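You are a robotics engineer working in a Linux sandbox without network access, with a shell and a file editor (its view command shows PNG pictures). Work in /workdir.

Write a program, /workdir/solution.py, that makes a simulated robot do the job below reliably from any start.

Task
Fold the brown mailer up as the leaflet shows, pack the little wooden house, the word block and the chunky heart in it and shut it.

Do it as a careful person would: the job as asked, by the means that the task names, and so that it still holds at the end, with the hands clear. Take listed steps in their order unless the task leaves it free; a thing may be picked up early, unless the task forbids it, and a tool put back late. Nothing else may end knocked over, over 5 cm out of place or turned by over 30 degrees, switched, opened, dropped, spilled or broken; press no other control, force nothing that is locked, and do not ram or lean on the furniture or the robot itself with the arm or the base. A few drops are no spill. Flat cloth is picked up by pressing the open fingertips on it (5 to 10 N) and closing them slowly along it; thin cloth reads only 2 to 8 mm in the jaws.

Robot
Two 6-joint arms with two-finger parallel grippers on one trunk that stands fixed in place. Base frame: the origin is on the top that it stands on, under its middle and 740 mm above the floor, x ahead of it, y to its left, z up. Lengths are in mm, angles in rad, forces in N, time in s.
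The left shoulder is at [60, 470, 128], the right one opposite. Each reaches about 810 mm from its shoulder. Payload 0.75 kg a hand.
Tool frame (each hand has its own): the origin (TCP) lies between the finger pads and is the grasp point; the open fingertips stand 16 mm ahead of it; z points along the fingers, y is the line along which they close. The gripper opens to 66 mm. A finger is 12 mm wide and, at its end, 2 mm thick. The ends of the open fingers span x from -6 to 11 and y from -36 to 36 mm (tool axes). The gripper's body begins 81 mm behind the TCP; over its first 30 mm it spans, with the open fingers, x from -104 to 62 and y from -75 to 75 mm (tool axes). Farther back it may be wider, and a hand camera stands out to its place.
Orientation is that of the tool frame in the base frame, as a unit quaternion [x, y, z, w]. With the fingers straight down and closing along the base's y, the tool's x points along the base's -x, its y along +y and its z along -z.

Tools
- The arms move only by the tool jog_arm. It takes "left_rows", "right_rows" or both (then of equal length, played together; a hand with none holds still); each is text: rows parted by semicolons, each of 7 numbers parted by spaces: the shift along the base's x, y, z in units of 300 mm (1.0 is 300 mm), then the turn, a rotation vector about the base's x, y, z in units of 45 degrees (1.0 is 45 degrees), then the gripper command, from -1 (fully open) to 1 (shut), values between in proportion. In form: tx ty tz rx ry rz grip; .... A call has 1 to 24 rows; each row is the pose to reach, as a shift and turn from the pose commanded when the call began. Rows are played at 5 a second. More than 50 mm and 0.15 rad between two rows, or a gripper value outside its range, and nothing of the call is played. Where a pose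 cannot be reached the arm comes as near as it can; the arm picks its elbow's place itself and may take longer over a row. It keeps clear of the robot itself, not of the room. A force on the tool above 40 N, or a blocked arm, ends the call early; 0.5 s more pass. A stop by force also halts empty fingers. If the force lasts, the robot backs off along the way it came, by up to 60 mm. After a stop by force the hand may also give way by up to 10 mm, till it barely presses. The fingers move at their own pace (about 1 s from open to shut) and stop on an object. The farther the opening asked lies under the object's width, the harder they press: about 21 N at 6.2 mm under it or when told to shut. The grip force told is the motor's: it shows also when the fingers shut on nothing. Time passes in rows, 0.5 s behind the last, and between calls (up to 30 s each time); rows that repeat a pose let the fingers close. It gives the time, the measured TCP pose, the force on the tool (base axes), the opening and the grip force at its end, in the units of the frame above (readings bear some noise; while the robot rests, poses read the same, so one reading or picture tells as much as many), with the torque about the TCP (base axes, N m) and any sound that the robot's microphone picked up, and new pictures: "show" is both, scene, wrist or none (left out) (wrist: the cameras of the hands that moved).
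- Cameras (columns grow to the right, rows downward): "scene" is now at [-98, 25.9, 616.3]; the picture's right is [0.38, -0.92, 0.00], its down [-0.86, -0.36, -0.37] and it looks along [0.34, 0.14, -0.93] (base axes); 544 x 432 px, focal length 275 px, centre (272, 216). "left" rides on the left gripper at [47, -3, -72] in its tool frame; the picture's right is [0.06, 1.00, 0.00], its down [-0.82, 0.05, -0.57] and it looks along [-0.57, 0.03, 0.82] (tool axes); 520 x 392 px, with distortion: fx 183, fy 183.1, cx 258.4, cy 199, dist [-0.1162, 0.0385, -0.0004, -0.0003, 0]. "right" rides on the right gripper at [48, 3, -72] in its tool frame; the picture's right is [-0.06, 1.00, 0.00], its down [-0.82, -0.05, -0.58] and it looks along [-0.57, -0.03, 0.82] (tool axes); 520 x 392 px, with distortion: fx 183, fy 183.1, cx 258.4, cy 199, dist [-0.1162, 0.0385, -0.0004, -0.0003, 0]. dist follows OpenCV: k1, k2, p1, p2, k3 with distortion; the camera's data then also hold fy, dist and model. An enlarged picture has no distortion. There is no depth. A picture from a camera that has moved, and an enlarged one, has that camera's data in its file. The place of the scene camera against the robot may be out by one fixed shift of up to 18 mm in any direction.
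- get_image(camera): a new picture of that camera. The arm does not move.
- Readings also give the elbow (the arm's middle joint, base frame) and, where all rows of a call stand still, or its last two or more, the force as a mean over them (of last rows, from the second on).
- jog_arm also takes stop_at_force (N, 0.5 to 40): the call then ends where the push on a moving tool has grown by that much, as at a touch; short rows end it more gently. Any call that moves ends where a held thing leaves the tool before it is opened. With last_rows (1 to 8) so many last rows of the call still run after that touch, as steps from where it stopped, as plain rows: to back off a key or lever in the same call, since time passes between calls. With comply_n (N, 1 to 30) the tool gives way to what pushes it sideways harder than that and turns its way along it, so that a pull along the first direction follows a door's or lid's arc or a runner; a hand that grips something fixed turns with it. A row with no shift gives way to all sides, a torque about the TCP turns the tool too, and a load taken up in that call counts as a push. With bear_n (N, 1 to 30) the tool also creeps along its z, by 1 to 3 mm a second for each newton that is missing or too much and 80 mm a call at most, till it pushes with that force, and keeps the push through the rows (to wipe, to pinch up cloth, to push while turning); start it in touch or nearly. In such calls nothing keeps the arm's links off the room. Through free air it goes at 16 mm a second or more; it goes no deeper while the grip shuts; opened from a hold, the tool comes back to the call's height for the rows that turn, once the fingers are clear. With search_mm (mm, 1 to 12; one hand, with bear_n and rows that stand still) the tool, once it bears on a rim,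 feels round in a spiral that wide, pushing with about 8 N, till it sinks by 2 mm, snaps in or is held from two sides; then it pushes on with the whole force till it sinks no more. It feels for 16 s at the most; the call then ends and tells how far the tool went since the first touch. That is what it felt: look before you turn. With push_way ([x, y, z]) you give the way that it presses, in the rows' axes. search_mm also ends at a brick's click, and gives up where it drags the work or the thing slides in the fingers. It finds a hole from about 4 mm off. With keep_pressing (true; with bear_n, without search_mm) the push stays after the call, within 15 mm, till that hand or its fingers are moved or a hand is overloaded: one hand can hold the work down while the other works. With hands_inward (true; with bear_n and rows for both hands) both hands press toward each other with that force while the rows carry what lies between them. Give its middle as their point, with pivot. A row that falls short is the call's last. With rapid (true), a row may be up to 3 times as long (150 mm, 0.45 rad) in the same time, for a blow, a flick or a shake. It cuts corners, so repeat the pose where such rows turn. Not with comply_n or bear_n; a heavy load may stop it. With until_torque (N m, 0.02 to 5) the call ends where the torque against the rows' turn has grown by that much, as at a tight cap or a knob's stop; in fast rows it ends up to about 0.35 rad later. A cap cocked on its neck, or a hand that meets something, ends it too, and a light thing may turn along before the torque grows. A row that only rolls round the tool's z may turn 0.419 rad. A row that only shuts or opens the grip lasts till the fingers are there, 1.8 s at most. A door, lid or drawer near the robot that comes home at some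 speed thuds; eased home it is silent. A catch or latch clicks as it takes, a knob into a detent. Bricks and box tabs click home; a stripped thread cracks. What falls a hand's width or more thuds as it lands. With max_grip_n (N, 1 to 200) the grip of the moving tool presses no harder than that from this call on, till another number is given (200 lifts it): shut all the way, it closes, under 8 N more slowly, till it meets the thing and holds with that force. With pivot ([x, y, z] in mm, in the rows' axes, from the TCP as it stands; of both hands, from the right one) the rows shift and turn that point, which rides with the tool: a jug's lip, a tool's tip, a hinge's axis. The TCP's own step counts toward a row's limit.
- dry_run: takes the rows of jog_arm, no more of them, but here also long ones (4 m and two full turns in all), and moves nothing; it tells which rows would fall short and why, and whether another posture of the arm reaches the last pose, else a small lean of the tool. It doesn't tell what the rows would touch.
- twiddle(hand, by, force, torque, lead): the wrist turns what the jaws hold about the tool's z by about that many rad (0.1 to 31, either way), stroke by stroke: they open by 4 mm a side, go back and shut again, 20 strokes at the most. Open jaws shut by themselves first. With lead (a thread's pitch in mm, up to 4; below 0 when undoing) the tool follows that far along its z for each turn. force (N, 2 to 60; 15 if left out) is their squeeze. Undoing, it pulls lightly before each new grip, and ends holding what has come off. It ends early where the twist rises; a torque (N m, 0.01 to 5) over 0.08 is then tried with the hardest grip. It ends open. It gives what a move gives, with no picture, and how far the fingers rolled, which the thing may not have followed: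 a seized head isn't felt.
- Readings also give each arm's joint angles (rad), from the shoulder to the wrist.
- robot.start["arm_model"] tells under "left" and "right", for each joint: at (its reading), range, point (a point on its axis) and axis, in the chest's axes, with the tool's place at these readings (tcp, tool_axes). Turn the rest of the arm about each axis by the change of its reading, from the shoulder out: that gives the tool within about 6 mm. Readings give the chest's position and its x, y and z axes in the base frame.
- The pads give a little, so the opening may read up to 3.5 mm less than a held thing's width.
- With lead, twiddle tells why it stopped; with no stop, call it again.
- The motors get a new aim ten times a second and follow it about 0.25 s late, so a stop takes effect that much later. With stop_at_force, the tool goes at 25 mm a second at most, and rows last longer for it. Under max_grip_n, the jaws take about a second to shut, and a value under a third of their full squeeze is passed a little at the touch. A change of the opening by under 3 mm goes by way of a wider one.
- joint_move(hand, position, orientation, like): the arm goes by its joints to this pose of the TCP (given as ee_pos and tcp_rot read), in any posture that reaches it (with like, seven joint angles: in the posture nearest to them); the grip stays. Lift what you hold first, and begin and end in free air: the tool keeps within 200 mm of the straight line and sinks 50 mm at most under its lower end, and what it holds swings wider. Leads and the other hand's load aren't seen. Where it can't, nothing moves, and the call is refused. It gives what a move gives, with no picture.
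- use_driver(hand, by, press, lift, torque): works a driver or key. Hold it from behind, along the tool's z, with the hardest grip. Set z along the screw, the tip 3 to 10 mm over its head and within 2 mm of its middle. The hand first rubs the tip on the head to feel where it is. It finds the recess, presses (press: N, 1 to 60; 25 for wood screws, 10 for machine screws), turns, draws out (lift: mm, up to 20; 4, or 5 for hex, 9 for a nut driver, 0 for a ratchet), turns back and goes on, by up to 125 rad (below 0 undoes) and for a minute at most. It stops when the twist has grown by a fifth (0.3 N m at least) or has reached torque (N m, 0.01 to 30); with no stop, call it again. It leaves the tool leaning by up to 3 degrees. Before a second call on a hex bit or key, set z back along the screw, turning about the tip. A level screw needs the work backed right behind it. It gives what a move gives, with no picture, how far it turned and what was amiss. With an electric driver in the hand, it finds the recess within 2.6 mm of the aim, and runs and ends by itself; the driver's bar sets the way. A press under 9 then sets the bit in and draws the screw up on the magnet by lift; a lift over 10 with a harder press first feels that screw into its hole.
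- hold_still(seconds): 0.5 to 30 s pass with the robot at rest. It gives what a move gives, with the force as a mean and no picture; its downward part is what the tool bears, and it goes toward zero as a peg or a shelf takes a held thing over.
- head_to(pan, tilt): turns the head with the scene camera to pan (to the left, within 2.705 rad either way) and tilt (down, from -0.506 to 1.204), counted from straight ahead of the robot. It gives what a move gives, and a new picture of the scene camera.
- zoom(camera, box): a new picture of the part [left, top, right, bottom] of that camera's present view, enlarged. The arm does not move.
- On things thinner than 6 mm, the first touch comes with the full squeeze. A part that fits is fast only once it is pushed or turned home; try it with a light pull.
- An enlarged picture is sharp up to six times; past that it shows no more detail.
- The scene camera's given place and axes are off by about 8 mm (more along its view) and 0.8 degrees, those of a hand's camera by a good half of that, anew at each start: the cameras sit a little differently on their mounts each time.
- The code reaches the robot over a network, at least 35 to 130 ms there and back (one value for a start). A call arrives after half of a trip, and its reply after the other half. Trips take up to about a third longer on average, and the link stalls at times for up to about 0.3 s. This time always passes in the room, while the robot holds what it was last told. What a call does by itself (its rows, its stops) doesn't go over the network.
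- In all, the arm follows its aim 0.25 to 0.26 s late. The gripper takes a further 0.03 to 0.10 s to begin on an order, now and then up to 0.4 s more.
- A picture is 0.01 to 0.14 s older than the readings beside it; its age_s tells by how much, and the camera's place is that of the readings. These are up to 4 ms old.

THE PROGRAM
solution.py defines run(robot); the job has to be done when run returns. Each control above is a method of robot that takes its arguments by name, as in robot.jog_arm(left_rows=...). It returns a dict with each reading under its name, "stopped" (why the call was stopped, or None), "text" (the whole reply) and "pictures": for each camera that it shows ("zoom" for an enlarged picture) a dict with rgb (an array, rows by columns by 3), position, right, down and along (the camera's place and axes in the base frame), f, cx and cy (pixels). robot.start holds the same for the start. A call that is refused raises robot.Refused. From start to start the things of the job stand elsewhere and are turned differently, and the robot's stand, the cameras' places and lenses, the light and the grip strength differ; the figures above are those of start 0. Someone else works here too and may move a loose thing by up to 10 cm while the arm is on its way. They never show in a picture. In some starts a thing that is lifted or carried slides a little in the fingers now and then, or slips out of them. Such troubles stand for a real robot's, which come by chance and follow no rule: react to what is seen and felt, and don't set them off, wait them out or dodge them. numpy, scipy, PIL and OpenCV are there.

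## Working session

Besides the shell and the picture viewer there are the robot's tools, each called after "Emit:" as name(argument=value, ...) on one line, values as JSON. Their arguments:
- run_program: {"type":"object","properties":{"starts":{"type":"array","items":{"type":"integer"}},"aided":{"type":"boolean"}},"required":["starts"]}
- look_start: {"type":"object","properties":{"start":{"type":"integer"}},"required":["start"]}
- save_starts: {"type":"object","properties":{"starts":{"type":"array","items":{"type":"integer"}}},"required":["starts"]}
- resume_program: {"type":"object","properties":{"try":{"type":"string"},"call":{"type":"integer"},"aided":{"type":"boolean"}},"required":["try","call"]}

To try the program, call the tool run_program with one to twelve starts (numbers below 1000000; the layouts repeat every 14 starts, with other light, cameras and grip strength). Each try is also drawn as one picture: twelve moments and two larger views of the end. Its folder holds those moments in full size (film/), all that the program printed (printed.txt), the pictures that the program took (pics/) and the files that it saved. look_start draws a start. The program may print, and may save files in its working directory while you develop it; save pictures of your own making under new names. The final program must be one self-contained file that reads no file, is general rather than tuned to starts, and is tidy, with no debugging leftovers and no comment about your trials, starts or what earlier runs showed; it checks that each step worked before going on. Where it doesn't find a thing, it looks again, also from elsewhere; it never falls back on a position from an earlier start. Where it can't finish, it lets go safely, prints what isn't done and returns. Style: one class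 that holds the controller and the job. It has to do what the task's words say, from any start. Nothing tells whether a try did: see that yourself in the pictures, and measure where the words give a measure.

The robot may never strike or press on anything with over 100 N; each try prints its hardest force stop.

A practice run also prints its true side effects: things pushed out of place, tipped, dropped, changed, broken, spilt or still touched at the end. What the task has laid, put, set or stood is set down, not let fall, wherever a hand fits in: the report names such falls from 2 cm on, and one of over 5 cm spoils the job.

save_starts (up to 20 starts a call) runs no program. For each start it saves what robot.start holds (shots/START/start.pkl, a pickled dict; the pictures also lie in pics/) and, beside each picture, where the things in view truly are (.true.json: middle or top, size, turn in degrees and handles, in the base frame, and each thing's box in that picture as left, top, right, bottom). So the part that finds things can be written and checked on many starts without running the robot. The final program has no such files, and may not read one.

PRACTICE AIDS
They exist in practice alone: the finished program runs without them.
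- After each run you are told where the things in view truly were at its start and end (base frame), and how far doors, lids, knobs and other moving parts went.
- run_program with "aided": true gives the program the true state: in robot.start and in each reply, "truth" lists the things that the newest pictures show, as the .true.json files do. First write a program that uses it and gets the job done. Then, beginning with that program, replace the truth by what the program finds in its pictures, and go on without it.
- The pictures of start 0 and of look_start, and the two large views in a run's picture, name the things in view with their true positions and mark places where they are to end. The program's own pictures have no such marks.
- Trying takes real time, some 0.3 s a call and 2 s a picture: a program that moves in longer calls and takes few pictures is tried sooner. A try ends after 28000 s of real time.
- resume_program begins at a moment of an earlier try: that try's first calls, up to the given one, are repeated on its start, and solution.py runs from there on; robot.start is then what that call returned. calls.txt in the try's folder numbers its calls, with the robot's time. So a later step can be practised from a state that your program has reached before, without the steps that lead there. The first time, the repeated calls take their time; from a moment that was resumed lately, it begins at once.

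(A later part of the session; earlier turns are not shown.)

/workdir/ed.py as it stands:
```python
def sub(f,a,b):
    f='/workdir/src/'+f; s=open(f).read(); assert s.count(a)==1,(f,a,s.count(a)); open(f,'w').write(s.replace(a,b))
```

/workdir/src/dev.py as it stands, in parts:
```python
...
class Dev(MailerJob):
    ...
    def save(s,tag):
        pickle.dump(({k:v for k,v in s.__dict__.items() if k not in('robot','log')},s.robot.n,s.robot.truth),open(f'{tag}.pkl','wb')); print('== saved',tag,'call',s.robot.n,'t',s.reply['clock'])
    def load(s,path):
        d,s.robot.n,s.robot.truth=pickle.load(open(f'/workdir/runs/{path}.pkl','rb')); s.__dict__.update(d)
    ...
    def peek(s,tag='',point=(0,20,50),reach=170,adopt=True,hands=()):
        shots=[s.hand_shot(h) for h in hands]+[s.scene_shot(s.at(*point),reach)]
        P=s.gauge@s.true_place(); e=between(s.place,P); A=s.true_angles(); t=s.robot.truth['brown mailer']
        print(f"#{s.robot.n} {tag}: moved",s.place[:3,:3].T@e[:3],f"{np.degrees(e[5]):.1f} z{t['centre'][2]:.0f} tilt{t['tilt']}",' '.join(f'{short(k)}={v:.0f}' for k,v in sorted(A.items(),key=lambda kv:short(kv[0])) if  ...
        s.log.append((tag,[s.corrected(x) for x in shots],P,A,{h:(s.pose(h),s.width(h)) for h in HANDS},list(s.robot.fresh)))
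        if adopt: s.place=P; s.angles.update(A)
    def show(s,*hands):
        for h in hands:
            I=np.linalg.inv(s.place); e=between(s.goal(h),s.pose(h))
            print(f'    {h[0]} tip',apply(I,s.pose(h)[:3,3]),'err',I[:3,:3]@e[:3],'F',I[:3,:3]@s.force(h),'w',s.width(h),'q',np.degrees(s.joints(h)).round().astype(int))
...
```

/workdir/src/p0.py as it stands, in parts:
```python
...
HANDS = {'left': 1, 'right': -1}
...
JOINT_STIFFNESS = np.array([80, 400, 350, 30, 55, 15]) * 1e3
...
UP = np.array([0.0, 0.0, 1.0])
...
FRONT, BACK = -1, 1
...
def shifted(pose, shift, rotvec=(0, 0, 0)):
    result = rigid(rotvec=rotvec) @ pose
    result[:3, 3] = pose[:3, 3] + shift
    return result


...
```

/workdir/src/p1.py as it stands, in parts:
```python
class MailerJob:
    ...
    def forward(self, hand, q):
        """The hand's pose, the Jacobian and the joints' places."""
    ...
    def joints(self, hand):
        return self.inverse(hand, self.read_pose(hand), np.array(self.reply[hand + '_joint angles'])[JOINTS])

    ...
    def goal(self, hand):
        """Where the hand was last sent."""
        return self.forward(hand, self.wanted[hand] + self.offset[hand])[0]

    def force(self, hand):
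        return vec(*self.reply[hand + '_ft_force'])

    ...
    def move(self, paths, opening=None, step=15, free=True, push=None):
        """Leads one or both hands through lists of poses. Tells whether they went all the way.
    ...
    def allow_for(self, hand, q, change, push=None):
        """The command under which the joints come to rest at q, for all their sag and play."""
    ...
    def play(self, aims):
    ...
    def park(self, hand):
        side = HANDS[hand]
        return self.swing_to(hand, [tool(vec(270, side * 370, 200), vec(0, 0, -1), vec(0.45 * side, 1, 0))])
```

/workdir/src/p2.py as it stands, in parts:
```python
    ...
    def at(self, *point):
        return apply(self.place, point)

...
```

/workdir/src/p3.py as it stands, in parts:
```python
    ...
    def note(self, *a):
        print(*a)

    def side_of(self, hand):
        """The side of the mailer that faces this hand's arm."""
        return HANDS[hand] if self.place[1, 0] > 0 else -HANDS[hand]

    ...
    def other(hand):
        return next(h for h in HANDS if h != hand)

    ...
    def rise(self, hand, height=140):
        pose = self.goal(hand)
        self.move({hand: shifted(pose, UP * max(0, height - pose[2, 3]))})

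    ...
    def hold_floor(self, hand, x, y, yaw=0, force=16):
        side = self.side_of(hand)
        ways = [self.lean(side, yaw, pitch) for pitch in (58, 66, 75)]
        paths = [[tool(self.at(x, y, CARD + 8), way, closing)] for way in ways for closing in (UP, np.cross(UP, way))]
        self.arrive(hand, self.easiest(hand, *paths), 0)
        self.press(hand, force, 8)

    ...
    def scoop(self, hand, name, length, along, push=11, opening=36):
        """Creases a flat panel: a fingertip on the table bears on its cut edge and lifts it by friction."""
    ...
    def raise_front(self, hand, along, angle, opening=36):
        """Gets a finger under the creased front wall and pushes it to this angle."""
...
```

```bash
cd /workdir && cat src/p0.py src/p1.py
```

```text
"""Folds the brown mailer, packs the three things in it and shuts it.

Lengths are in mm. Poses are 4 x 4 matrices. A hand's pose has the tool's axes and lies midway
between the ends of the fingers. The mailer's frame lies under the middle of its floor, with
y towards the lid. Its panels are described on the flat blank, and their angles are in degrees.
"""
import itertools
import math

import cv2
import numpy as np
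from scipy.ndimage import gaussian_filter, map_coordinates
from scipy.optimize import least_squares

HANDS = {'left': 1, 'right': -1}
JOINTS = [0, 1, 3, 4, 5, 6]
JOINT_PLAY = np.array([2.8, 8.5, 7.5, 3, 4.5, 2.8]) / 1e3
JOINT_PLAY_BY_LOAD = np.array([0, 10, 0, 0, 0, 0]) / 1e6
JOINT_SAG_BY_LOAD = np.array([0, 25, 12, 85, 70, 0]) / 1e6
JOINT_STIFFNESS = np.array([80, 400, 350, 30, 55, 15]) * 1e3
HAND_SPHERES = np.array([(0, 0, -20, 12), (0, 0, -60, 26), (0, 55, -112, 24), (0, -55, -112, 24), (48, 0, -88, 22),
                         (-78, 0, -126, 32), (0, 0, -150, 42), (0, 0, -216, 42)], float)
MAST_LEAN = np.array([-0.15, 0.0])
MAST_RADIUS = 35
FINGER_END = 16
JAW = 66
CARD = 3
UP = np.array([0.0, 0.0, 1.0])
SIDES = (1, -1)
FRONT, BACK = -1, 1


def vec(*values):
    return np.array(values, float)


def unit(v):
    v = np.asarray(v, float)
    return v / np.linalg.norm(v, axis=-1, keepdims=True)


def rigid(point=(0, 0, 0), rotvec=(0, 0, 0)):
    pose = np.eye(4)
    pose[:3, :3] = cv2.Rodrigues(np.asarray(rotvec, float))[0]
    pose[:3, 3] = point
    return pose


def turn(axis, angle, point=(0, 0, 0)):
    pose = rigid(rotvec=np.asarray(axis) * angle)
    pose[:3, 3] = point - pose[:3, :3] @ point
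    return pose


def apply(pose, points):
    return np.asarray(points, float) @ pose[:3, :3].T + pose[:3, 3]


def between(start, end):
    """The shift and the rotation vector that lead from one pose to another."""
    rotation = end[:3, :3] @ start[:3, :3].T
    angle = math.acos(np.clip((np.trace(rotation) - 1) / 2, -1, 1))
    skew = (rotation - rotation.T)[[2, 0, 1], [1, 2, 0]] / 2
    rotvec = skew / np.sinc(angle / np.pi) if angle < 3 else cv2.Rodrigues(rotation)[0].ravel()
    return np.r_[end[:3, 3] - start[:3, 3], rotvec]


def shifted(pose, shift, rotvec=(0, 0, 0)):
    result = rigid(rotvec=rotvec) @ pose
    result[:3, 3] = pose[:3, 3] + shift
    return result


def tool(point, along, closing):
    """The pose of a hand whose fingers point along one direction and close along another."""
    z = unit(along)
    y = unit(closing - z * (z @ closing))
    return np.vstack([np.column_stack([np.cross(y, z), y, z, point]), [0, 0, 0, 1]])


def project(camera, points):
    local = (points - camera['position']) @ np.array([camera[k] for k in ('right', 'down', 'along')]).T
    x, y = np.moveaxis(local[..., :2] / np.maximum(local[..., 2:], 1), -1, 0)
    k1, k2, p1, p2, k3 = camera.get('dist', np.zeros(5))
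    r2 = np.minimum(x * x + y * y, 9)
    k = 1 + r2 * (k1 + r2 * (k2 + r2 * k3))
    return np.stack([camera['cx'] + camera['f'] * (x * k + 2 * p1 * x * y + p2 * (r2 + 2 * x * x)),
                     camera['cy'] + camera.get('fy', camera['f']) * (y * k + p1 * (r2 + 2 * y * y) + 2 * p2 * x * y)], -1)


def carried(camera, motion):
    """The camera after a rigid motion."""
    axes = {k: motion[:3, :3] @ camera[k] for k in ('right', 'down', 'along')}
    return {**camera, **axes, 'position': apply(motion, camera['position'])}


def peak(profiles, steps, span):
    """Where each profile has its highest peak, near ones preferred, and how high that is."""
    best = np.clip((profiles * np.exp(-0.5 * (steps / span) ** 2)).argmax(1), 1, len(steps) - 2)
    before, height, after = (profiles[np.arange(len(best)), best + k] for k in (-1, 0, 1))
    fraction = np.clip(0.5 * (before - after) / (before - 2 * height + after - 1e-9), -1, 1)
    return steps[best] + (steps[1] - steps[0]) * fraction, height


def blank_panels():
    """Each panel's parent, a point on its crease, the way out from the crease and its outline."""
    def mirrored(half):
        return half + [(-x, y) for x, y in half[::-1]]

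    def band(x0, y0, x1, y1):
        return [(x0, -y0), (x1, -y1), (x1, y1), (x0, y0)]

    wall = [(87.4, 52.5), (87.4, 109.7)]
    notch = [(10.8, 109.7), (9.4, 104.2), (5.4, 100.2), (1, 98.8)]
    ear = [(87.4, 55.7), (131.5, 55.7), (135.4, 59.6), (135.4, 91.8), (111, 106), (87.4, 107.5)]
    wing = [(79.5, 112.5), (87, 113.5), (103, 122), (114, 135), (126.7, 156), (126.7, 187.5), (79.5, 204)]
    panels = {
        'floor': (None, (0, 0), (0, 0), band(-90.7, 52.5, 90.7, 52.5)),
        ('wall', FRONT): ('floor', (0, -52.5), (0, -1), [(x, -y) for x, y in mirrored(wall + notch)]),
        ('wall', BACK): ('floor', (0, 52.5), (0, 1), mirrored(wall)),
        'lid': (('wall', BACK), (0, 109.7), (0, 1), mirrored([(79.5, 109.7), (79.5, 210.8)])),
        'tuck': ('lid', (0, 210.8), (0, 1),
                 mirrored([(74.3, 210.8), (74.3, 238), (71, 250), (62.5, 258.3), (51, 261.4)]))}
    for s in SIDES:
        for name, parent, x, outline in (
                (('outer', s), 'floor', 90.7, band(90.7, 54.2, 147.8, 54.2)),
                (('top', s), ('outer', s), 147.8, band(147.8, 49.8, 154.4, 49.8)),
                (('inner', s), ('top', s), 154.4, band(154.4, 49.4, 208.8, 47)),
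                (('ear', s, FRONT), ('wall', FRONT), 87.4, [(x, -y) for x, y in ear]),
                (('ear', s, BACK), ('wall', BACK), 87.4, ear),
                (('wing', s), 'lid', 79.5, wing)):
            panels[name] = (parent, (s * x, 0), (s, 0), [(s * x, y) for x, y in outline])
    result = {}
    for name, (parent, crease, out, outline) in panels.items():
        outline = np.array(outline, float)
        if cv2.contourArea(outline.astype(np.float32), True) < 0:
            outline = outline[::-1]
        result[name] = {'parent': parent, 'crease': vec(*crease, CARD / 2), 'out': vec(*out, 0),
                        'axis': np.cross(vec(*out, 0), UP), 'outline': outline}
    return result


PANELS = blank_panels()


def contains(outline, points):
    """Which of the points lie in a polygon."""
    a, b = outline, np.roll(outline, -1, 0)
    x, y = points[:, :1], points[:, 1:2]
    crosses = (a[:, 1] > y) != (b[:, 1] > y)
    return (crosses & (x < a[:, 0] + (y - a[:, 1]) * (b[:, 0] - a[:, 0]) / (b[:, 1] - a[:, 1] + 1e-9))).sum(1) % 2 == 1


def blank_edges(step=4):
    """Points along the cut edges of the flat blank: panel, point, outward normal, is it a crease."""
    slots = [np.array([(81.5, 16.5), (81.5, 38.6), (86.2, 38.6), (86.2, 16.5)])[::sx * sy] * (sx, sy)
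             for sx in SIDES for sy in SIDES]
    rings = [(name, panel['outline']) for name, panel in PANELS.items()] + [('floor', slot) for slot in slots]
    names, points, normals = [], [], []
    for name, ring in rings:
        for a, b in zip(ring, np.roll(ring, -1, 0)):
            length = np.linalg.norm(b - a)
            count = int(length / step) if length > 6 else 0
            for t in (np.arange(count) + 0.5) / max(count, 1):
                names.append(list(PANELS).index(name))
                points.append([*(a + (b - a) * t), CARD])
                normals.append([(b - a)[1] / length, (a - b)[0] / length, 0])
    names, points, normals = np.array(names), np.array(points), np.array(normals)
    beyond = (points + 0.3 * normals)[:, :2]
    joined = np.any([contains(p['outline'], beyond) & (names != i) for i, p in enumerate(PANELS.values())], 0)
    return names, points, normals, joined


EDGE_PANEL, EDGE_POINT, EDGE_NORMAL, EDGE_JOINED = blank_edges()


class Failed(Exception):
    """A step of the job could not be done."""


class MailerJob:
    """The controller of the two arms, what they know of the mailer, and the job."""

    def __init__(self, robot):
        self.robot = robot
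        self.reply = robot.start
        self.model = {h: self.read_model(robot.start['arm_model'][h]) for h in HANDS}
        self.offset = {h: np.zeros(6) for h in HANDS}
        self.mount = {h: np.zeros(6) for h in (*HANDS, 'scene')}
        self.bias = {h: np.zeros(6) for h in HANDS}
        self.slack = {h: np.zeros(6) for h in HANDS}
        self.aim = {h: self.joints(h) for h in HANDS}
        self.wanted = dict(self.aim)
        self.opening = {h: JAW for h in HANDS}
        self.view = robot.start['pictures']['scene']
        self.place = np.eye(4)
        self.angles = {name: 0.0 for name in PANELS}

    # Kinematics

    def read_model(self, model):
        chest = vec(*self.reply['chest position'])
        end = tool(chest + model['tcp'], model['tool_axes'][2], vec(*model['tool_axes'][1]))
        return {'at': np.array(model['at'])[JOINTS], 'range': np.array(model['range'])[JOINTS],
                'point': np.array(model['point'])[JOINTS] + chest, 'axis': unit(np.array(model['axis'])[JOINTS]),
                'end': end @ rigid((0, 0, FINGER_END))}

    def forward(self, hand, q):
        """The hand's pose, the Jacobian and the joints' places."""
        model, pose, axes, points = self.model[hand], np.eye(4), [], []
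        for axis, point, angle in zip(model['axis'], model['point'], q - model['at']):
            axes.append(pose[:3, :3] @ axis)
            points.append(apply(pose, point))
            pose = pose @ turn(axis, angle, point)
        pose, axes, points = pose @ model['end'], np.array(axes), np.array(points)
        return pose, np.vstack([np.cross(axes, pose[:3, 3] - points).T, axes.T]), points

    def inverse(self, hand, pose, q):
        weight = vec(1, 1, 1, 200, 200, 200)
        for _ in range(60):
            now, jacobian, _ = self.forward(hand, q)
            error, jacobian = between(now, pose) * weight, jacobian * weight[:, None]
            if np.linalg.norm(error) < 0.05:
                break
            step = np.linalg.solve(jacobian.T @ jacobian + 25 * np.eye(6), jacobian.T @ error)
            q = q + step * min(1, 0.3 / np.abs(step).max())
        return q

    def posture(self, hand, poses):
        """How awkward a path is at best (over 1: not to be tried), and the joint angles that it begins with."""
        wrist = apply(poses[0], (0, 0, -216)) - self.model[hand]['point'][1]
        q = self.inverse(hand, poses[0], vec(-math.atan2(wrist[1], wrist[0]), 0, 1.6, 0, 1, 0))
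        flipped = self.inverse(hand, poses[0], q * vec(1, 1, 1, 1, -1, 1) + vec(0, 0, 0, np.pi, 0, np.pi))
        starts = (np.array([q, flipped]) + np.pi) % (2 * np.pi) - np.pi
        return min(((self.strain(hand, poses, q), q) for q in starts), key=lambda choice: choice[0])

    def strain(self, hand, poses, q):
        """Grows near the joints' ends, with a straight wrist or elbow, near the mast and with the elbow far out."""
        limits, bend, worst = self.model[hand]['range'], np.sign(q[4]), 0
        for pose in poses:
            q = self.inverse(hand, pose, q)
            now, _, points = self.forward(hand, q)
            body = apply(pose, HAND_SPHERES[:, :3])
            mast = np.linalg.norm(body[:, :2] - np.outer(body[:, 2], MAST_LEAN), axis=1) - HAND_SPHERES[:, 3]
            margins = (np.minimum(q - limits[:, 0], limits[:, 1] - q).min() / 0.1, bend * q[4] / 0.15, q[2] / 0.35,
                       (mast.min() - MAST_RADIUS) / 20)
            worst = max(worst, 1 / max(min(margins), 1e-3), np.abs(between(now, pose)[:3]).max(),
                        (abs(points[2, 1]) - 490) / 30)
        return worst + (abs(q[3]) + abs(q[5])) / 50

    # Readings

    def read_pose(self, hand):
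        x, y, z, w = self.reply[hand + '_tcp_rot']
        size = math.hypot(x, y, z)
        rotvec = vec(x, y, z) / max(size, 1e-9) * 2 * math.atan2(size, w)
        return rigid(self.reply[hand + '_ee_pos'], rotvec) @ rigid((0, 0, FINGER_END))

    def joints(self, hand):
        return self.inverse(hand, self.read_pose(hand), np.array(self.reply[hand + '_joint angles'])[JOINTS])

    def pose(self, hand):
        """Where the hand truly is."""
        return self.forward(hand, self.joints(hand) + self.offset[hand])[0]

    def goal(self, hand):
        """Where the hand was last sent."""
        return self.forward(hand, self.wanted[hand] + self.offset[hand])[0]

    def force(self, hand):
        return vec(*self.reply[hand + '_ft_force'])

    def width(self, hand):
        return self.reply[hand + '_width']

    # Motion

    def move(self, paths, opening=None, step=15, free=True, push=None):
        """Leads one or both hands through lists of poses. Tells whether they went all the way.

        The joints' play is taken up in advance. A push is a force that the hand is to exert.
        """
        paths = {h: path if isinstance(path, list) else [path] for h, path in paths.items()}
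        poses = {h: [self.goal(h)] for h in paths}
        for targets in zip(*paths.values()):
            moves = [between(poses[h][-1], target) for h, target in zip(paths, targets)]
            count = max(1, *(math.ceil(max(np.linalg.norm(m[:3]) / step, np.linalg.norm(m[3:]) / 0.07)) for m in moves))
            for h, m in zip(paths, moves):
                start = poses[h][-1]
                poses[h] += [shifted(start, m[:3] * i / count, m[3:] * i / count) for i in range(1, count + 1)]
        aims = {h: self.lead(h, poses[h][1:], free, (push or {}).get(h)) for h in paths}
        self.opening.update(opening or {})
        rows = [np.array([self.aim[h] for h in paths])]
        for row in np.stack(list(aims.values()), 1):
            rows += list(np.linspace(rows[-1], row, 2 + int(np.abs(row - rows[-1]).sum(1).max() / 0.12))[1:])
        for first in range(1, len(rows), 24):
            if not self.play(dict(zip(paths, np.stack(rows[first:first + 24], 1)))):
                return False
        for h in paths if free else ():
            self.bias[h] += 0.6 * (self.wanted[h] - self.joints(h))
        return True

    def lead(self, hand, poses, free, push):
        """The joint commands that bring the hand to these poses."""
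        aims, before = [], self.joints(hand) if free else self.wanted[hand]
        for pose in poses:
            q = self.inverse(hand, pose, self.wanted[hand] + self.offset[hand]) - self.offset[hand]
            aims.append(self.allow_for(hand, q, q - before, push(pose) if callable(push) else push))
            before = q
        return aims

    def allow_for(self, hand, q, change, push=None):
        """The command under which the joints come to rest at q, for all their sag and play."""
        pose, jacobian, points = self.forward(hand, q)
        weights = ((points[1] + points[2]) / 2, (points[2] + points[4]) / 2, apply(pose, (0, 0, -130)))
        load = np.array([sum(np.cross(UP, weight - points[i]) @ jacobian[3:, i] for weight in weights[i // 2:])
                         for i in range(6)])
        self.slack[hand] = np.clip(self.slack[hand] + change / 0.005, -1, 1)
        self.wanted[hand] = q
        aim = q + self.bias[hand] - JOINT_SAG_BY_LOAD * load + (JOINT_PLAY + JOINT_PLAY_BY_LOAD * abs(load)) * self.slack[hand]
        return aim if push is None else aim + jacobian[:3].T @ push / JOINT_STIFFNESS

    def play(self, aims):
        rows = {}
        for hand, path in aims.items():
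            start, *ends = (self.forward(hand, q)[0] @ rigid((0, 0, -FINGER_END)) for q in [self.aim[hand], *path])
            scale, grip = np.repeat([300, np.pi / 4], 3), 1 - 2 * self.opening[hand] / JAW
            rows[hand + '_rows'] = ';'.join(' '.join(f'{v:.5f}' for v in (*between(start, end) / scale, grip)) for end in ends)
            self.aim[hand] = path[-1]
        self.reply = self.robot.jog_arm(**rows)
        if not self.reply['stopped'] and not any(words in self.reply['text'] for words in ('out of reach', 'stopped in')):
            return True
        for hand in HANDS if self.reply['stopped'] else aims:
            self.aim[hand] = self.wanted[hand] = self.joints(hand)
            self.slack[hand] = np.zeros(6)
        return False

    def settle(self, *hands, within=1.5):
        """Corrects free hands until they are where they were sent."""
        for _ in range(3):
            off = [h for h in hands if np.linalg.norm(between(self.pose(h), self.goal(h))[:3]) > within]
            if not off:
                return True
            self.move({h: self.goal(h) for h in off})
        return False

    def swing_to(self, hand, poses):
        """Takes a hand through free air, by its joints, to the start of a path."""
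        q = self.posture(hand, poses)[1] - self.offset[hand]
        self.bias[hand] = np.zeros(6)
        q = self.allow_for(hand, q, q - self.wanted[hand])
        target = self.forward(hand, q)[0] @ rigid((0, 0, -FINGER_END))
        rotvec = between(np.eye(4), target)[3:]
        angle = np.linalg.norm(rotvec)
        self.reply = self.robot.joint_move(
            hand=hand, position=target[:3, 3].tolist(), like=np.insert(q, 2, 0).tolist(),
            orientation=[*(rotvec / angle * math.sin(angle / 2)).tolist(), math.cos(angle / 2)])
        self.aim[hand] = q
        if self.reply['stopped']:
            for h in HANDS:
                self.aim[h] = self.wanted[h] = self.joints(h)
            return False
        return True

    def grip(self, hand, opening):
        self.opening[hand] = opening
        self.play({hand: [self.aim[hand]] * 2})

    def park(self, hand):
        side = HANDS[hand]
        return self.swing_to(hand, [tool(vec(270, side * 370, 200), vec(0, 0, -1), vec(0.45 * side, 1, 0))])
```

```bash
cd /workdir && cat src/p2.py src/p3.py src/dev.py src/x.py
```

```text
    # The mailer's shape

    def frames(self, angles=None, place=None):
        """The poses that carry each panel from the flat blank to where it is."""
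        angles = {**self.angles, **(angles or {})}
        frames = {None: self.place if place is None else place}
        for name, panel in PANELS.items():
            frames[name] = frames[panel['parent']] @ turn(panel['axis'], math.radians(angles[name]), panel['crease'])
        del frames[None]
        return frames

    def on_panel(self, name, angle, reach, along=0, off=0):
        """A point on a panel's outer face, or off it, when the panel stands at this angle."""
        panel = PANELS[name]
        point = panel['crease'] + panel['out'] * reach + np.abs(panel['axis']) * along - UP * (CARD / 2 + off)
        return apply(self.frames({name: angle})[name], point)

    def at(self, *point):
        return apply(self.place, point)

    def way(self, *direction):
        return self.place[:3, :3] @ direction

    # Pictures

    def corrected(self, shot, mount=None, offset=None):
        """A picture's camera, freed of the errors of its mount and of the joints."""
        name, picture, q = shot
        mount = self.mount[name] if mount is None else mount
        if name == 'scene':
            head = np.vstack([np.column_stack([q[k] for k in ('right', 'down', 'along', 'position')]), [0, 0, 0, 1]])
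            return carried(picture, head @ rigid(mount[:3], mount[3:]) @ np.linalg.inv(head))
        read = self.forward(name, q)[0]
        true = self.forward(name, q + (self.offset[name] if offset is None else offset))[0]
        lens = rigid((47, 0, -88))
        return carried(picture, true @ lens @ rigid(mount[:3], mount[3:]) @ np.linalg.inv(read @ lens))

    def hand_shot(self, hand):
        self.reply = self.robot.hold_still(seconds=0.5)
        return hand, self.robot.get_image(camera=hand)['pictures'][hand], self.joints(hand)

    def face(self, point):
        pan = math.atan2(point[1], point[0] + 110)
        tilt = min(1.2, math.atan2(620 - point[2], math.hypot(point[0] + 95, point[1])))
        self.reply = self.robot.head_to(pan=pan, tilt=tilt)
        self.view = self.reply['pictures']['scene']
        return 'scene', self.view, self.view

    def scene_shot(self, point, reach):
        """An enlarged picture of what lies within reach of a point."""
        camera = self.corrected(('scene', self.view, self.view))
        size = vec(*self.view['rgb'].shape[1::-1])
        half = size / size[1] * min(size[1] / 2, camera['f'] * reach / ((point - camera['position']) @ camera['along']))
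        middle = np.clip(project(camera, point), half, size - half)
        box = np.r_[middle - half, middle + half].round().astype(int).tolist()
        return 'scene', self.robot.zoom(camera='scene', box=box)['pictures']['zoom'], self.view

    @staticmethod
    def from_above(camera, middle, reach, grain, height=0):
        """The picture laid on a level plane: rows run along x, columns along y."""
        steps = np.arange(-reach, reach + 1e-6, grain)
        x, y = np.meshgrid(middle[0] + steps, middle[1] + steps, indexing='ij')
        points = np.stack([x, y, np.full_like(x, height)], -1)
        uv = project(camera, points).astype(np.float32) - 0.5
        return cv2.remap(camera['rgb'], uv[..., 0], uv[..., 1], cv2.INTER_LINEAR).astype(np.float32), points

    def find_blank(self, camera):
        """Searches the table for the brown shape of the flat blank. Tells how well it matches."""
        grain, reach = 4, 280
        rgb, points = self.from_above(camera, (150, 0), 600, grain)
        lit = rgb.sum(2) > 120
        warmth = np.log((rgb[..., 0] + 5) / (rgb[..., 2] + 5))
        table = np.percentile(warmth[lit & (np.abs(points[..., 0] - 120) < 150)], 40)
        brown = (np.clip((warmth - table - 0.12) / 0.15, 0, 1) * lit).astype(np.float32)
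        best = (-1, None)
        for yaw in np.radians(np.arange(0, 360, 3)):
            shape = np.zeros((2 * reach // grain + 1,) * 2, np.uint8)
            for panel in PANELS.values():
                corners = (panel['outline'] @ rigid(rotvec=UP * yaw)[:2, :2].T + reach) / grain
                cv2.fillPoly(shape, [corners[:, ::-1].round().astype(np.int32)], 1)
            inner, outer = (change(shape, np.ones((13, 13), np.uint8)).astype(np.float32) for change in (cv2.erode, cv2.dilate))
            pattern = (shape - 0.7 * inner) / (shape - 0.7 * inner).sum() - (outer - shape) / (outer - shape).sum()
            _, score, _, (column, row) = cv2.minMaxLoc(cv2.matchTemplate(brown, pattern, cv2.TM_CCORR))
            if score > best[0]:
                best = (score, rigid(points[row + reach // grain, column + reach // grain], UP * yaw))
        self.place = best[1]
        return best[0]

    # Calibration on the flat blank

    def match_blank(self, camera):
        """Finds the flat blank's rim in a picture: points on the blank, their pixels and the rim's normals there."""
        flat, outward = EDGE_POINT[~EDGE_JOINED], EDGE_NORMAL[~EDGE_JOINED]
        points, outward = apply(self.place, flat), outward @ self.place[:3, :3].T
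        rgb = camera['rgb'].astype(float)
        warmth, size = rgb[..., 0] - rgb[..., 2], vec(*rgb.shape[1::-1])
        box = np.ones((7, 7), np.uint8)
        dark = cv2.dilate(cv2.morphologyEx((rgb.sum(2) < 170).astype(np.uint8), cv2.MORPH_OPEN, box), box)

        def nudged(x):
            return carried(camera, rigid(x[:3]) @ turn(x[3:], 1 / 200, camera['position']))

        x = np.zeros(6)
        for span in (24, 24, 16, 10, 6, 4, 3, 3):
            now = nudged(x)
            uv = project(now, points)
            normal = unit((project(now, points + np.cross(UP, outward)) - uv)[:, ::-1] * (1, -1) + 1e-9)
            normal *= np.sign(((project(now, points + outward) - uv) * normal).sum(1))[:, None]
            steps = np.arange(-span, span + 0.1, 0.5)
            lines = np.moveaxis(uv[:, None] + normal[:, None] * steps[:, None] - 0.5, -1, 0)[::-1]
            values = map_coordinates(gaussian_filter(warmth, max(0.5, span / 14)), lines, order=1, mode='nearest')
            fall = (values[:, :-2] - values[:, 2:]) * (1 - map_coordinates(dark, lines[..., 1:-1], order=0, mode='nearest'))
            where, height = peak(fall, steps[1:-1], span)
            seen = ((unit(points - now['position']) @ now['along'] > 0.45) & (height > (2.5 if span > 8 else 5))
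                    & (np.abs(uv - size / 2) < size / 2 - 5).all(1))
            if seen.sum() < 40:
                return None
            pixels, normal = (uv + normal * where[:, None])[seen], normal[seen]
            fit = least_squares(lambda x: np.r_[((project(nudged(x), points[seen]) - pixels) * normal).sum(1), x * 0.02],
                                x, loss='cauchy', f_scale=max(0.4, span / 7))
            x = fit.x
        good = np.abs(fit.fun[:-6]) < 0.8
        return (flat[seen][good], pixels[good], normal[good]) if good.sum() > 60 and good.mean() > 0.6 else None

    def adjust(self, matches):
        """Fits the blank's place, the cameras' mounts and the joints' offsets to the matched rims."""
        spread = np.r_[50, 50, 0.2, np.tile(np.repeat([6, 0.012], 3), 3), np.full(12, 0.025)]
        place = self.place

        def unpack(x):
            x = x * spread
            return (shifted(place, (x[0], x[1], 0), UP * x[2]), dict(zip(self.mount, x[3:21].reshape(3, 6))),
                    dict(zip(HANDS, x[21:].reshape(2, 6))))

        def errors(x):
            blank, mount, offset = unpack(x)
            return np.concatenate([
                ((project(self.corrected(shot, mount[shot[0]], offset.get(shot[0])), apply(blank, flat)) - pixels) * normal).sum(1)
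                * min(1, 500 / shot[1]['f']) for shot, (flat, pixels, normal) in matches] + [x * 2])

        fit = least_squares(errors, np.zeros(len(spread)), loss='soft_l1')
        self.place, self.mount, self.offset = unpack(fit.x)
        return np.array([np.sqrt(np.mean(part ** 2)) for part in np.split(fit.fun, np.cumsum([len(m[0]) for _, m in matches]))[:-1]])

    def calibration_poses(self, hand):
        side = HANDS[hand]
        middle = vec(np.clip(self.place[0, 3], 190, 250), np.clip(self.place[1, 3], -60, 60), 0)
        for point, along, housing in (((20, 110, 110), (0, -0.1), (0, -1)), ((60, 30, 80), (-0.6, 0), (-1, -0.3)),
                                      ((90, 70, 70), (0, 0), (-1, 0)), ((0, -20, 90), (-0.3, 0.3), (1, -0.2)),
                                      ((-10, 130, 70), (0.4, -0.5), (1, -0.5)), ((0, 170, 70), (-0.3, -0.4), (-0.2, -1)),
                                      ((40, -40, 80), (0, -0.5), (-1, 0)), ((10, 40, 150), (0.1, 0.2), (0.3, -1))):
            flip = vec(1, side, 1)
            along = vec(*along, -1) * flip
            yield tool(middle + point * flip, along, np.cross(vec(*housing, 0) * flip, along))

    def calibrate(self):
        for hand in sorted(HANDS, key=lambda h: abs(self.pose(h)[1, 3])):
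            self.park(hand)
        if self.find_blank(self.corrected(self.face(vec(150, 0, 0)))) < 0.3:
            raise Failed('the flat mailer was not found')
        self.face(self.at(0, 0, 0))
        shots = [self.scene_shot(self.at(0, 50, 0), 250)]
        for hand in HANDS:
            for pose in self.calibration_poses(hand):
                if self.posture(hand, [pose])[0] < 1 and self.swing_to(hand, [pose]):
                    shots.append(self.hand_shot(hand))
            self.park(hand)
        matches = [(shot, self.match_blank(self.corrected(shot))) for shot in shots]
        self.note([(s[0][0], m and len(m[0])) for s, m in matches])
        matches = [m for m in matches if m[1]]
        self.note(self.adjust(matches))

    # Moves that the folds are made of

    def note(self, *a):
        print(*a)

    def side_of(self, hand):
        """The side of the mailer that faces this hand's arm."""
        return HANDS[hand] if self.place[1, 0] > 0 else -HANDS[hand]

    def hand_for(self, side):
        return next(h for h in HANDS if self.side_of(h) == side)

    @staticmethod
    def other(hand):
        return next(h for h in HANDS if h != hand)

    def easiest(self, hand, *paths):
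        """The first of the paths that is easy enough, with either finger in the lead."""
        options = [(self.posture(hand, option)[0], option) for path in paths
                   for option in (path, [pose @ turn(UP, np.pi) for pose in path])]
        best = min(range(len(options)), key=lambda i: (max(options[i][0], 0.6), i // 2, options[i][0]))
        self.note('    strain', hand, [round(float(o[0]), 2) for o in options], best)
        if options[best][0] > 1.5:
            raise Failed(f'the {hand} hand cannot reach its work')
        return options[best][1]

    def arrive(self, hand, path, opening):
        """Comes down from free air on the start of a path."""
        above = shifted(path[0], UP * max(40, 140 - path[0][2, 3]))
        self.swing_to(hand, [above, *path])
        self.move({hand: path[0]}, {hand: opening})
        self.settle(hand)

    def rise(self, hand, height=140):
        pose = self.goal(hand)
        self.move({hand: shifted(pose, UP * max(0, height - pose[2, 3]))})

    def press(self, hand, force, gap):
        """Lowers a hand across a small gap until it bears on what is beneath."""
        free, low = self.force(hand)[2], shifted(self.goal(hand), -UP * gap)
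        for push in np.linspace(0.4 * force, 2 * force, 6):
            self.move({hand: low}, step=3, free=False, push={hand: -UP * push})
            if self.force(hand)[2] - free > force:
                return

    def lean(self, side, yaw, pitch):
        """A way for the fingers to point: from one side of the mailer, or round from its back by yaw, and down."""
        yaw, pitch = np.radians([yaw, pitch])
        return self.way(-side * math.cos(yaw) * math.cos(pitch), -math.sin(yaw) * math.cos(pitch), -math.sin(pitch))

    def hold_floor(self, hand, x, y, yaw=0, force=16):
        side = self.side_of(hand)
        ways = [self.lean(side, yaw, pitch) for pitch in (58, 66, 75)]
        paths = [[tool(self.at(x, y, CARD + 8), way, closing)] for way in ways for closing in (UP, np.cross(UP, way))]
        self.arrive(hand, self.easiest(hand, *paths), 0)
        self.press(hand, force, 8)

    @staticmethod
    def lower_finger(points, pointing, opening):
        """The poses that lead the lower finger's end through these points."""
        upward = unit(UP - pointing * pointing[2])
        return [tool(point + upward * opening / 2, pointing, upward) for point in points]

    def towards_crease(self, name, pitch):
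        return -self.way(*PANELS[name]['out']) * math.cos(math.radians(pitch)) - UP * math.sin(math.radians(pitch))

    def scoop(self, hand, name, length, along, push=11, opening=36):
        """Creases a flat panel: a fingertip on the table bears on its cut edge and lifts it by friction."""
        arc = [(0, length + 7, -7), (0, length + 7, 2), *((a, length, 0) for a in range(0, 49, 8))]
        points = [self.on_panel(name, angle, reach, along, off) for angle, reach, off in arc]
        path = self.easiest(hand, *(self.lower_finger(points, self.towards_crease(name, pitch), opening) for pitch in (50, 58, 66)))
        out, crease = self.way(*PANELS[name]['out']), self.on_panel(name, 0, 0, along) + path[0][:3, 3] - points[0]
        self.arrive(hand, path, opening)
        self.move({hand: path[1]}, step=3, free=False, push={hand: -UP * 3})
        table = self.pose(hand)[2, 3] - path[2][2, 3]
        path = [shifted(pose, UP * table) for pose in path]
        self.move({hand: path[2]}, step=3, free=False, push={hand: -out * push * 0.7 - UP * 5}); self.show(hand); self.note('    table', table)
        self.move({hand: path[3:]}, step=3, free=False, push={hand: lambda pose: push * unit(crease - pose[:3, 3])})
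        self.show(hand); self.peek('scooped', adopt=False)
        self.move({hand: shifted(self.goal(hand), out * 30 + UP * 10)}, step=8, free=False)

    def raise_front(self, hand, along, angle, opening=36):
        """Gets a finger under the creased front wall and pushes it to this angle."""
        name = ('wall', FRONT)
        now = self.angles[name]
        points = [self.on_panel(name, now, 66, along, 7), self.on_panel(name, now, 50, along, 5),
                  *(self.on_panel(name, a, 44, along) for a in np.linspace(max(now, 40), angle, 8))]
        points = [np.maximum(point, (-np.inf, -np.inf, 2.5)) for point in points]
        path = self.easiest(hand, *(self.lower_finger(points, self.towards_crease(name, pitch), opening) for pitch in (50, 58, 66)))
        self.move({hand: path}, {hand: opening}, step=6)
        self.settle(hand); self.show(hand); self.peek(f'pushed {angle}', adopt=False)
        self.move({hand: self.lower_finger([self.on_panel(name, angle - 40, r, along) for r in (44, 66)], path[0][:3, 2], opening) if path[0][2, 1] > 0 else
                   [p @ turn(UP, np.pi) for p in self.lower_finger([self.on_panel(name, angle - 40, r, along) for r in (44, 66)], path[0][:3, 2], opening)]}, step=8)

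import pickle, os
np.set_printoptions(precision=1, suppress=True, linewidth=220)
NAMES={'front wall':('wall',-1),'back wall':('wall',1),'lid':'lid','tuck flap':'tuck'}
for _n,_s in (('left',-1),('right',1)):
    NAMES.update({f'{_n} outer wall':('outer',_s),f'{_n} wall top':('top',_s),f'{_n} inner wall':('inner',_s),f'{_n} front ear':('ear',_s,-1),f'{_n} back ear':('ear',_s,1),f'{_n} lid wing':('wing',_s)})
def short(n):
    if isinstance(n,str): return n
    if n[0]=='wall': return 'FW' if n[1]<0 else 'BW'
    return n[0][0]+('+' if n[1]>0 else '-')+('' if len(n)<3 else 'f' if n[2]<0 else 'b')
class Proxy:
    def __init__(s,r): s._r=r; s.n=0; s.start=r.start; s.Refused=r.Refused; s.truth={}; s.fresh=[]; s.take(r.start)
    def take(s,rep):
        if rep.get('truth'):
            s.fresh=[t['name'].replace('brown mailer ','') for t in rep['truth']]
            s.truth.update(zip(s.fresh,rep['truth']))
    def __getattr__(s,k):
        def f(**kw):
            s.n+=1
            try: rep=getattr(s._r,k)(**kw)
            except s.Refused as e: print('REFUSED',s.n,k,str(e)[:300]); raise
            open('replies.txt','a').write(f'--- {s.n} {k} {kw}\n'+rep['text']+'\n')
            if rep.get('pictures'): s.take(rep)
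            for l in rep['text'].split('\n'):
                if not l.startswith(('stops so far','clock','left_','right_','chest','head pan','left joints allow','right joints allow')) and k in('jog_arm','joint_move','hold_still'): print('   >>',s.n,l[:260])
            if rep.get('stopped'): print('   STOP',s.n,str(rep['stopped'])[:160])
            return rep
        return f
class Dev(MailerJob):
    gauge=np.eye(4)
    def __init__(s,robot):
        s.log=[]; s.robot=Proxy(robot)
        if 'scene' in robot.start.get('pictures',{}) and robot.start['clock']<1: super().__init__(s.robot)
    def save(s,tag):
        pickle.dump(({k:v for k,v in s.__dict__.items() if k not in('robot','log')},s.robot.n,s.robot.truth),open(f'{tag}.pkl','wb')); print('== saved',tag,'call',s.robot.n,'t',s.reply['clock'])
    def load(s,path):
        d,s.robot.n,s.robot.truth=pickle.load(open(f'/workdir/runs/{path}.pkl','rb')); s.__dict__.update(d)
    def true_place(s):
        T=s.robot.truth; t=T['brown mailer']; yaw=np.radians(t['yaw']); P=rigid((*t['centre'][:2],0),UP*yaw)
        L={'front wall':(0,-52.5),'back wall':(0,52.5),'left outer wall':(-90.7,0),'right outer wall':(90.7,0)}
        ks=[k for k in L if k in s.robot.fresh]
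        if len(ks)>1:
            a=np.array([L[k] for k in ks]+[(0,0)]); b=np.array([T[k]['pivot'][:2] for k in ks]+[t['centre'][:2]])
            r=least_squares(lambda x:np.r_[(a@rigid(rotvec=UP*x[2])[:2,:2].T+x[:2]-b).ravel(),(x[2]-yaw)*57],[*t['centre'][:2],yaw]).x
            P=rigid((r[0],r[1],0),UP*r[2])
        return P
    def true_angles(s): return {NAMES[k]:t['now'] for k,t in s.robot.truth.items() if k in NAMES}
    def set_gauge(s): s.gauge=s.place@np.linalg.inv(s.true_place()); e=between(s.true_place(),s.place); print('gauge',e[:3],np.degrees(e[5]))
    def peek(s,tag='',point=(0,20,50),reach=170,adopt=True,hands=()):
        shots=[s.hand_shot(h) for h in hands]+[s.scene_shot(s.at(*point),reach)]
        P=s.gauge@s.true_place(); e=between(s.place,P); A=s.true_angles(); t=s.robot.truth['brown mailer']
        print(f"#{s.robot.n} {tag}: moved",s.place[:3,:3].T@e[:3],f"{np.degrees(e[5]):.1f} z{t['centre'][2]:.0f} tilt{t['tilt']}",' '.join(f'{short(k)}={v:.0f}' for k,v in sorted(A.items(),key=lambda kv:short(kv[0])) if abs(v)>1.5))
        s.log.append((tag,[s.corrected(x) for x in shots],P,A,{h:(s.pose(h),s.width(h)) for h in HANDS},list(s.robot.fresh)))
        if adopt: s.place=P; s.angles.update(A)
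    def show(s,*hands):
        for h in hands:
            I=np.linalg.inv(s.place); e=between(s.goal(h),s.pose(h))
            print(f'    {h[0]} tip',apply(I,s.pose(h)[:3,3]),'err',I[:3,:3]@e[:3],'F',I[:3,:3]@s.force(h),'w',s.width(h),'q',np.degrees(s.joints(h)).round().astype(int))
def run(robot):
    j=Dev(robot)
    try: experiment(j)
    finally:
        if j.log: pickle.dump(j.log,open('log.pkl','wb'))
def experiment(j):
    j.load('019_start2/cal'); self=j; W=('wall',FRONT)
    hand=min(HANDS,key=lambda h:np.linalg.norm(j.at(0,-200,0)-j.model[h]['point'][1])); s=j.side_of(hand); o=j.other(hand)
    j.hold_floor(o,s*12,12,yaw=25); j.show(o); j.peek('held')
    j.scoop(hand,W,57.2,s*22); j.peek('rest')
    for a in (90,105,112):
        j.raise_front(hand,s*22,a); j.peek('rest')
    j.rise(hand); j.rise(o); j.park(o); j.peek('up'); j.save('front')
```

View /workdir/start0/pics/000_scene.png

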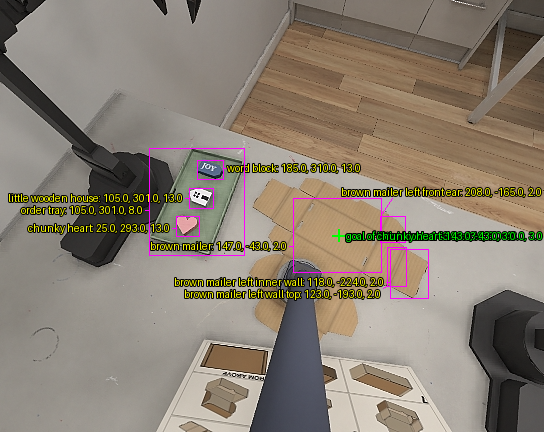

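```bash
cd /workdir && ls v runs && cat last.sh mont.py ed.py mk.sh && cat runs/023*/printed.txt | head -40
```

```text
runs:
002_start1
003_start10
004_start0
005_start1
006_start1
007_start1
008_start1
009_start1
010_start1
011_start1
012_start1
013_start1
013_start15
014_start10
014_start4
015_start1
015_start7
016_start1
016_start7
017_start1
018_start17
018_start4
019_start2
020_start2
021_start2
022_start2
023_start2

v:
a.png
all0.png
all1.png
all2.png
b.png
top.png
#!/bin/bash
# last.sh run n cols [skip]: montage of the last n pictures
cd /workdir; python3 mont.py v/a.png ${3:-3} $(ls runs/$1/pics/*.png | head -n -${4:-0} | tail -$2)
import sys,glob
from PIL import Image,ImageDraw
out=sys.argv[1]; cols=int(sys.argv[2]); fs=sys.argv[3:]
ims=[Image.open(f).convert('RGB') for f in fs]
w=max(i.width for i in ims); h=max(i.height for i in ims)
W=Image.new('RGB',(w*cols,h*((len(ims)+cols-1)//cols)))
for j,(f,im) in enumerate(zip(fs,ims)):
    ImageDraw.Draw(im).text((3,3),f.split('/')[-1],fill=(255,255,0))
    W.paste(im,(w*(j%cols),h*(j//cols)))
if W.width>1640: W=W.resize((1640,W.height*1640//W.width),Image.LANCZOS)
W.save(out)
def sub(f,a,b):
    f='/workdir/src/'+f; s=open(f).read(); assert s.count(a)==1,(f,a,s.count(a)); open(f,'w').write(s.replace(a,b))
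#!/bin/bash
cd /workdir; cat src/p0.py src/p1.py src/p2.py src/p3.py src/dev.py src/x.py > solution.py; python3 -c "import solution"
    strain left [0.39, 0.41, 0.38, 0.42, 0.31, 0.28, 0.25, 0.54, 0.28, 0.28, 0.25, 0.81] 0
    l tip [-8.9 13.2  2.6] err [ 3.1  1.2 -0.4] F [-11.5  -0.9  22.2] w 0.0 q [ 75  27 100 -13  24 -67]
#61 held: moved [ 0.2 -0.4  0. ] 0.2 z2 tilt0 
    strain right [0.44, 0.48, 0.38, 0.41, 0.33, 0.37] 0
    r tip [-20.6 -92.9  13.1] err [1.4 3.  0.7] F [  8.  -21.    1.2] w 37.3 q [ 47  53  52  28 101 -47]
    table 0.8922880697733149
   >> 66 stopped in row 3 (left hand): the force on the tool passed its limit at 40 N (the readings are from after the stop); the commanded pose is now the measured one
   STOP 66 stopped in row 3 (left hand): the force on the tool passed its limit at 40 N (the readings are from after the stop); the commanded pose is now the measured one
    r tip [-20.1 -88.3  16.9] err [0. 0. 0.] F [1.  0.3 0.1] w 35.8 q [ 47  53  52  28 102 -47]
#67 scooped: moved [1.1 6.6 0. ] -0.9 z2 tilt0 
#69 rest: moved [1.1 6.6 0. ] -0.9 z2 tilt0 
    strain right [0.42, 0.45, 0.36, 0.4, 0.32, 0.36] 0
    r tip [-22.6 -39.5  58.3] err [-0.6  0.7  1.2] F [-6.2  6.1 -0.5] w 35.8 q [ 51  40  68  30  96 -44]
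#74 pushed 90: moved [0. 0. 0.] 0.0 z2 tilt0 
#76 rest: moved [0. 0. 0.] 0.0 z2 tilt0 
    strain right [0.42, 0.45, 0.36, 0.4, 0.32, 0.36] 0
    r tip [-21.6 -28.4  56.3] err [0.4 0.3 0.4] F [ 0.4 -0.8 -2.3] w 35.8 q [ 52  39  71  31  95 -44]
#81 pushed 105: moved [-0.2  4.4  0. ] -1.0 z2 tilt0 
#83 rest: moved [-0.2  4.4  0. ] -1.0 z2 tilt0 
    strain right [0.39, 0.43, 0.35, 0.38, 0.31, 0.35] 0
    r tip [-21.7 -24.   55.7] err [ 0.3 -0.4  1.2] F [ 2.5 -1.8 -1.2] w 35.8 q [ 53  37  74  31  92 -44]
#89 pushed 112: moved [-0.7  4.6  0. ] -0.9 z2 tilt0 
#91 rest: moved [-0.7  4.6  0. ] -0.9 z2 tilt0 
#95 up: moved [0.2 0.  0. ] -0.0 z2 tilt0 
== saved front call 95 t 131.4
```

```bash
cd /workdir && cat > /tmp/e.py <<'EOF'
from ed import sub
sub('p3.py','''        free, low = self.force(hand)[2], shifted(self.goal(hand), -UP * gap)
        for push in np.linspace(0.4 * force, 2 * force, 6):
            self.move({hand: low}, step=3, free=False, push={hand: -UP * push})
            if self.force(hand)[2] - free > force:
                return
''','''        self.move({hand: shifted(self.goal(hand), -UP * (gap + 2))}, step=3, free=False, push={hand: -UP * 2})
        self.show(hand)
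        self.bear({hand: -UP * force})

    def bear(self, pushes):
        """Makes hands that are in touch push with these forces."""
        aims = {}
        for hand, push in pushes.items():
            q = self.joints(hand)
            self.slack[hand] = np.clip(self.forward(hand, q)[1][:3].T @ push / JOINT_STIFFNESS / 0.004, -1, 1)
            aims[hand] = np.linspace(self.aim[hand], self.allow_for(hand, q, 0, push), 4)[1:]
        return self.play(aims)
''')
sub('p3.py','''    def hold_floor(self, hand, x, y, yaw=0, force=16):''','''    def hold_floor(self, hand, x, y, yaw=0, force=12):''')
sub('p3.py','''        self.move({hand: path[2]}, step=3, free=False, push={hand: -out * push * 0.7 - UP * 5}); self.show(hand); self.note('    table', table)
''','''        self.move({hand: path[2]}, step=3, free=False, push={hand: -out * 2 - UP * 4}); self.show(hand); self.note('    table', table)
        self.bear({hand: -out * push - UP * 2, self.other(hand): out * push * 0.5 - UP * 12}); self.show(*HANDS)
        path = [shifted(pose, self.goal(hand)[:3, 3] - path[2][:3, 3]) for pose in path]
''')
sub('p3.py','''        self.show(hand); self.peek('scooped', adopt=False)
''','''        self.show(*HANDS); self.peek('scooped', adopt=False)
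''')
sub('p3.py','push=11, opening','push=8, opening')
EOF
python3 /tmp/e.py 2>&1 || (cp /tmp/e.py e_.py && python3 e_.py); cat > src/x.py <<'EOF'
def experiment(j):
    j.load('019_start2/cal'); self=j; W=('wall',FRONT)
    hand=min(HANDS,key=lambda h:np.linalg.norm(j.at(0,-200,0)-j.model[h]['point'][1])); s=j.side_of(hand); o=j.other(hand)
    j.hold_floor(o,s*15,0,yaw=0); j.show(o); j.peek('held')
    j.scoop(hand,W,57.2,s*22); j.peek('rest')
    for a in (90,105,112):
        j.raise_front(hand,s*22,a); j.peek('rest')
    j.rise(hand); j.rise(o); j.park(o); j.peek('up'); j.save('front')
EOF
./mk.sh
```

```text
(no output)
```

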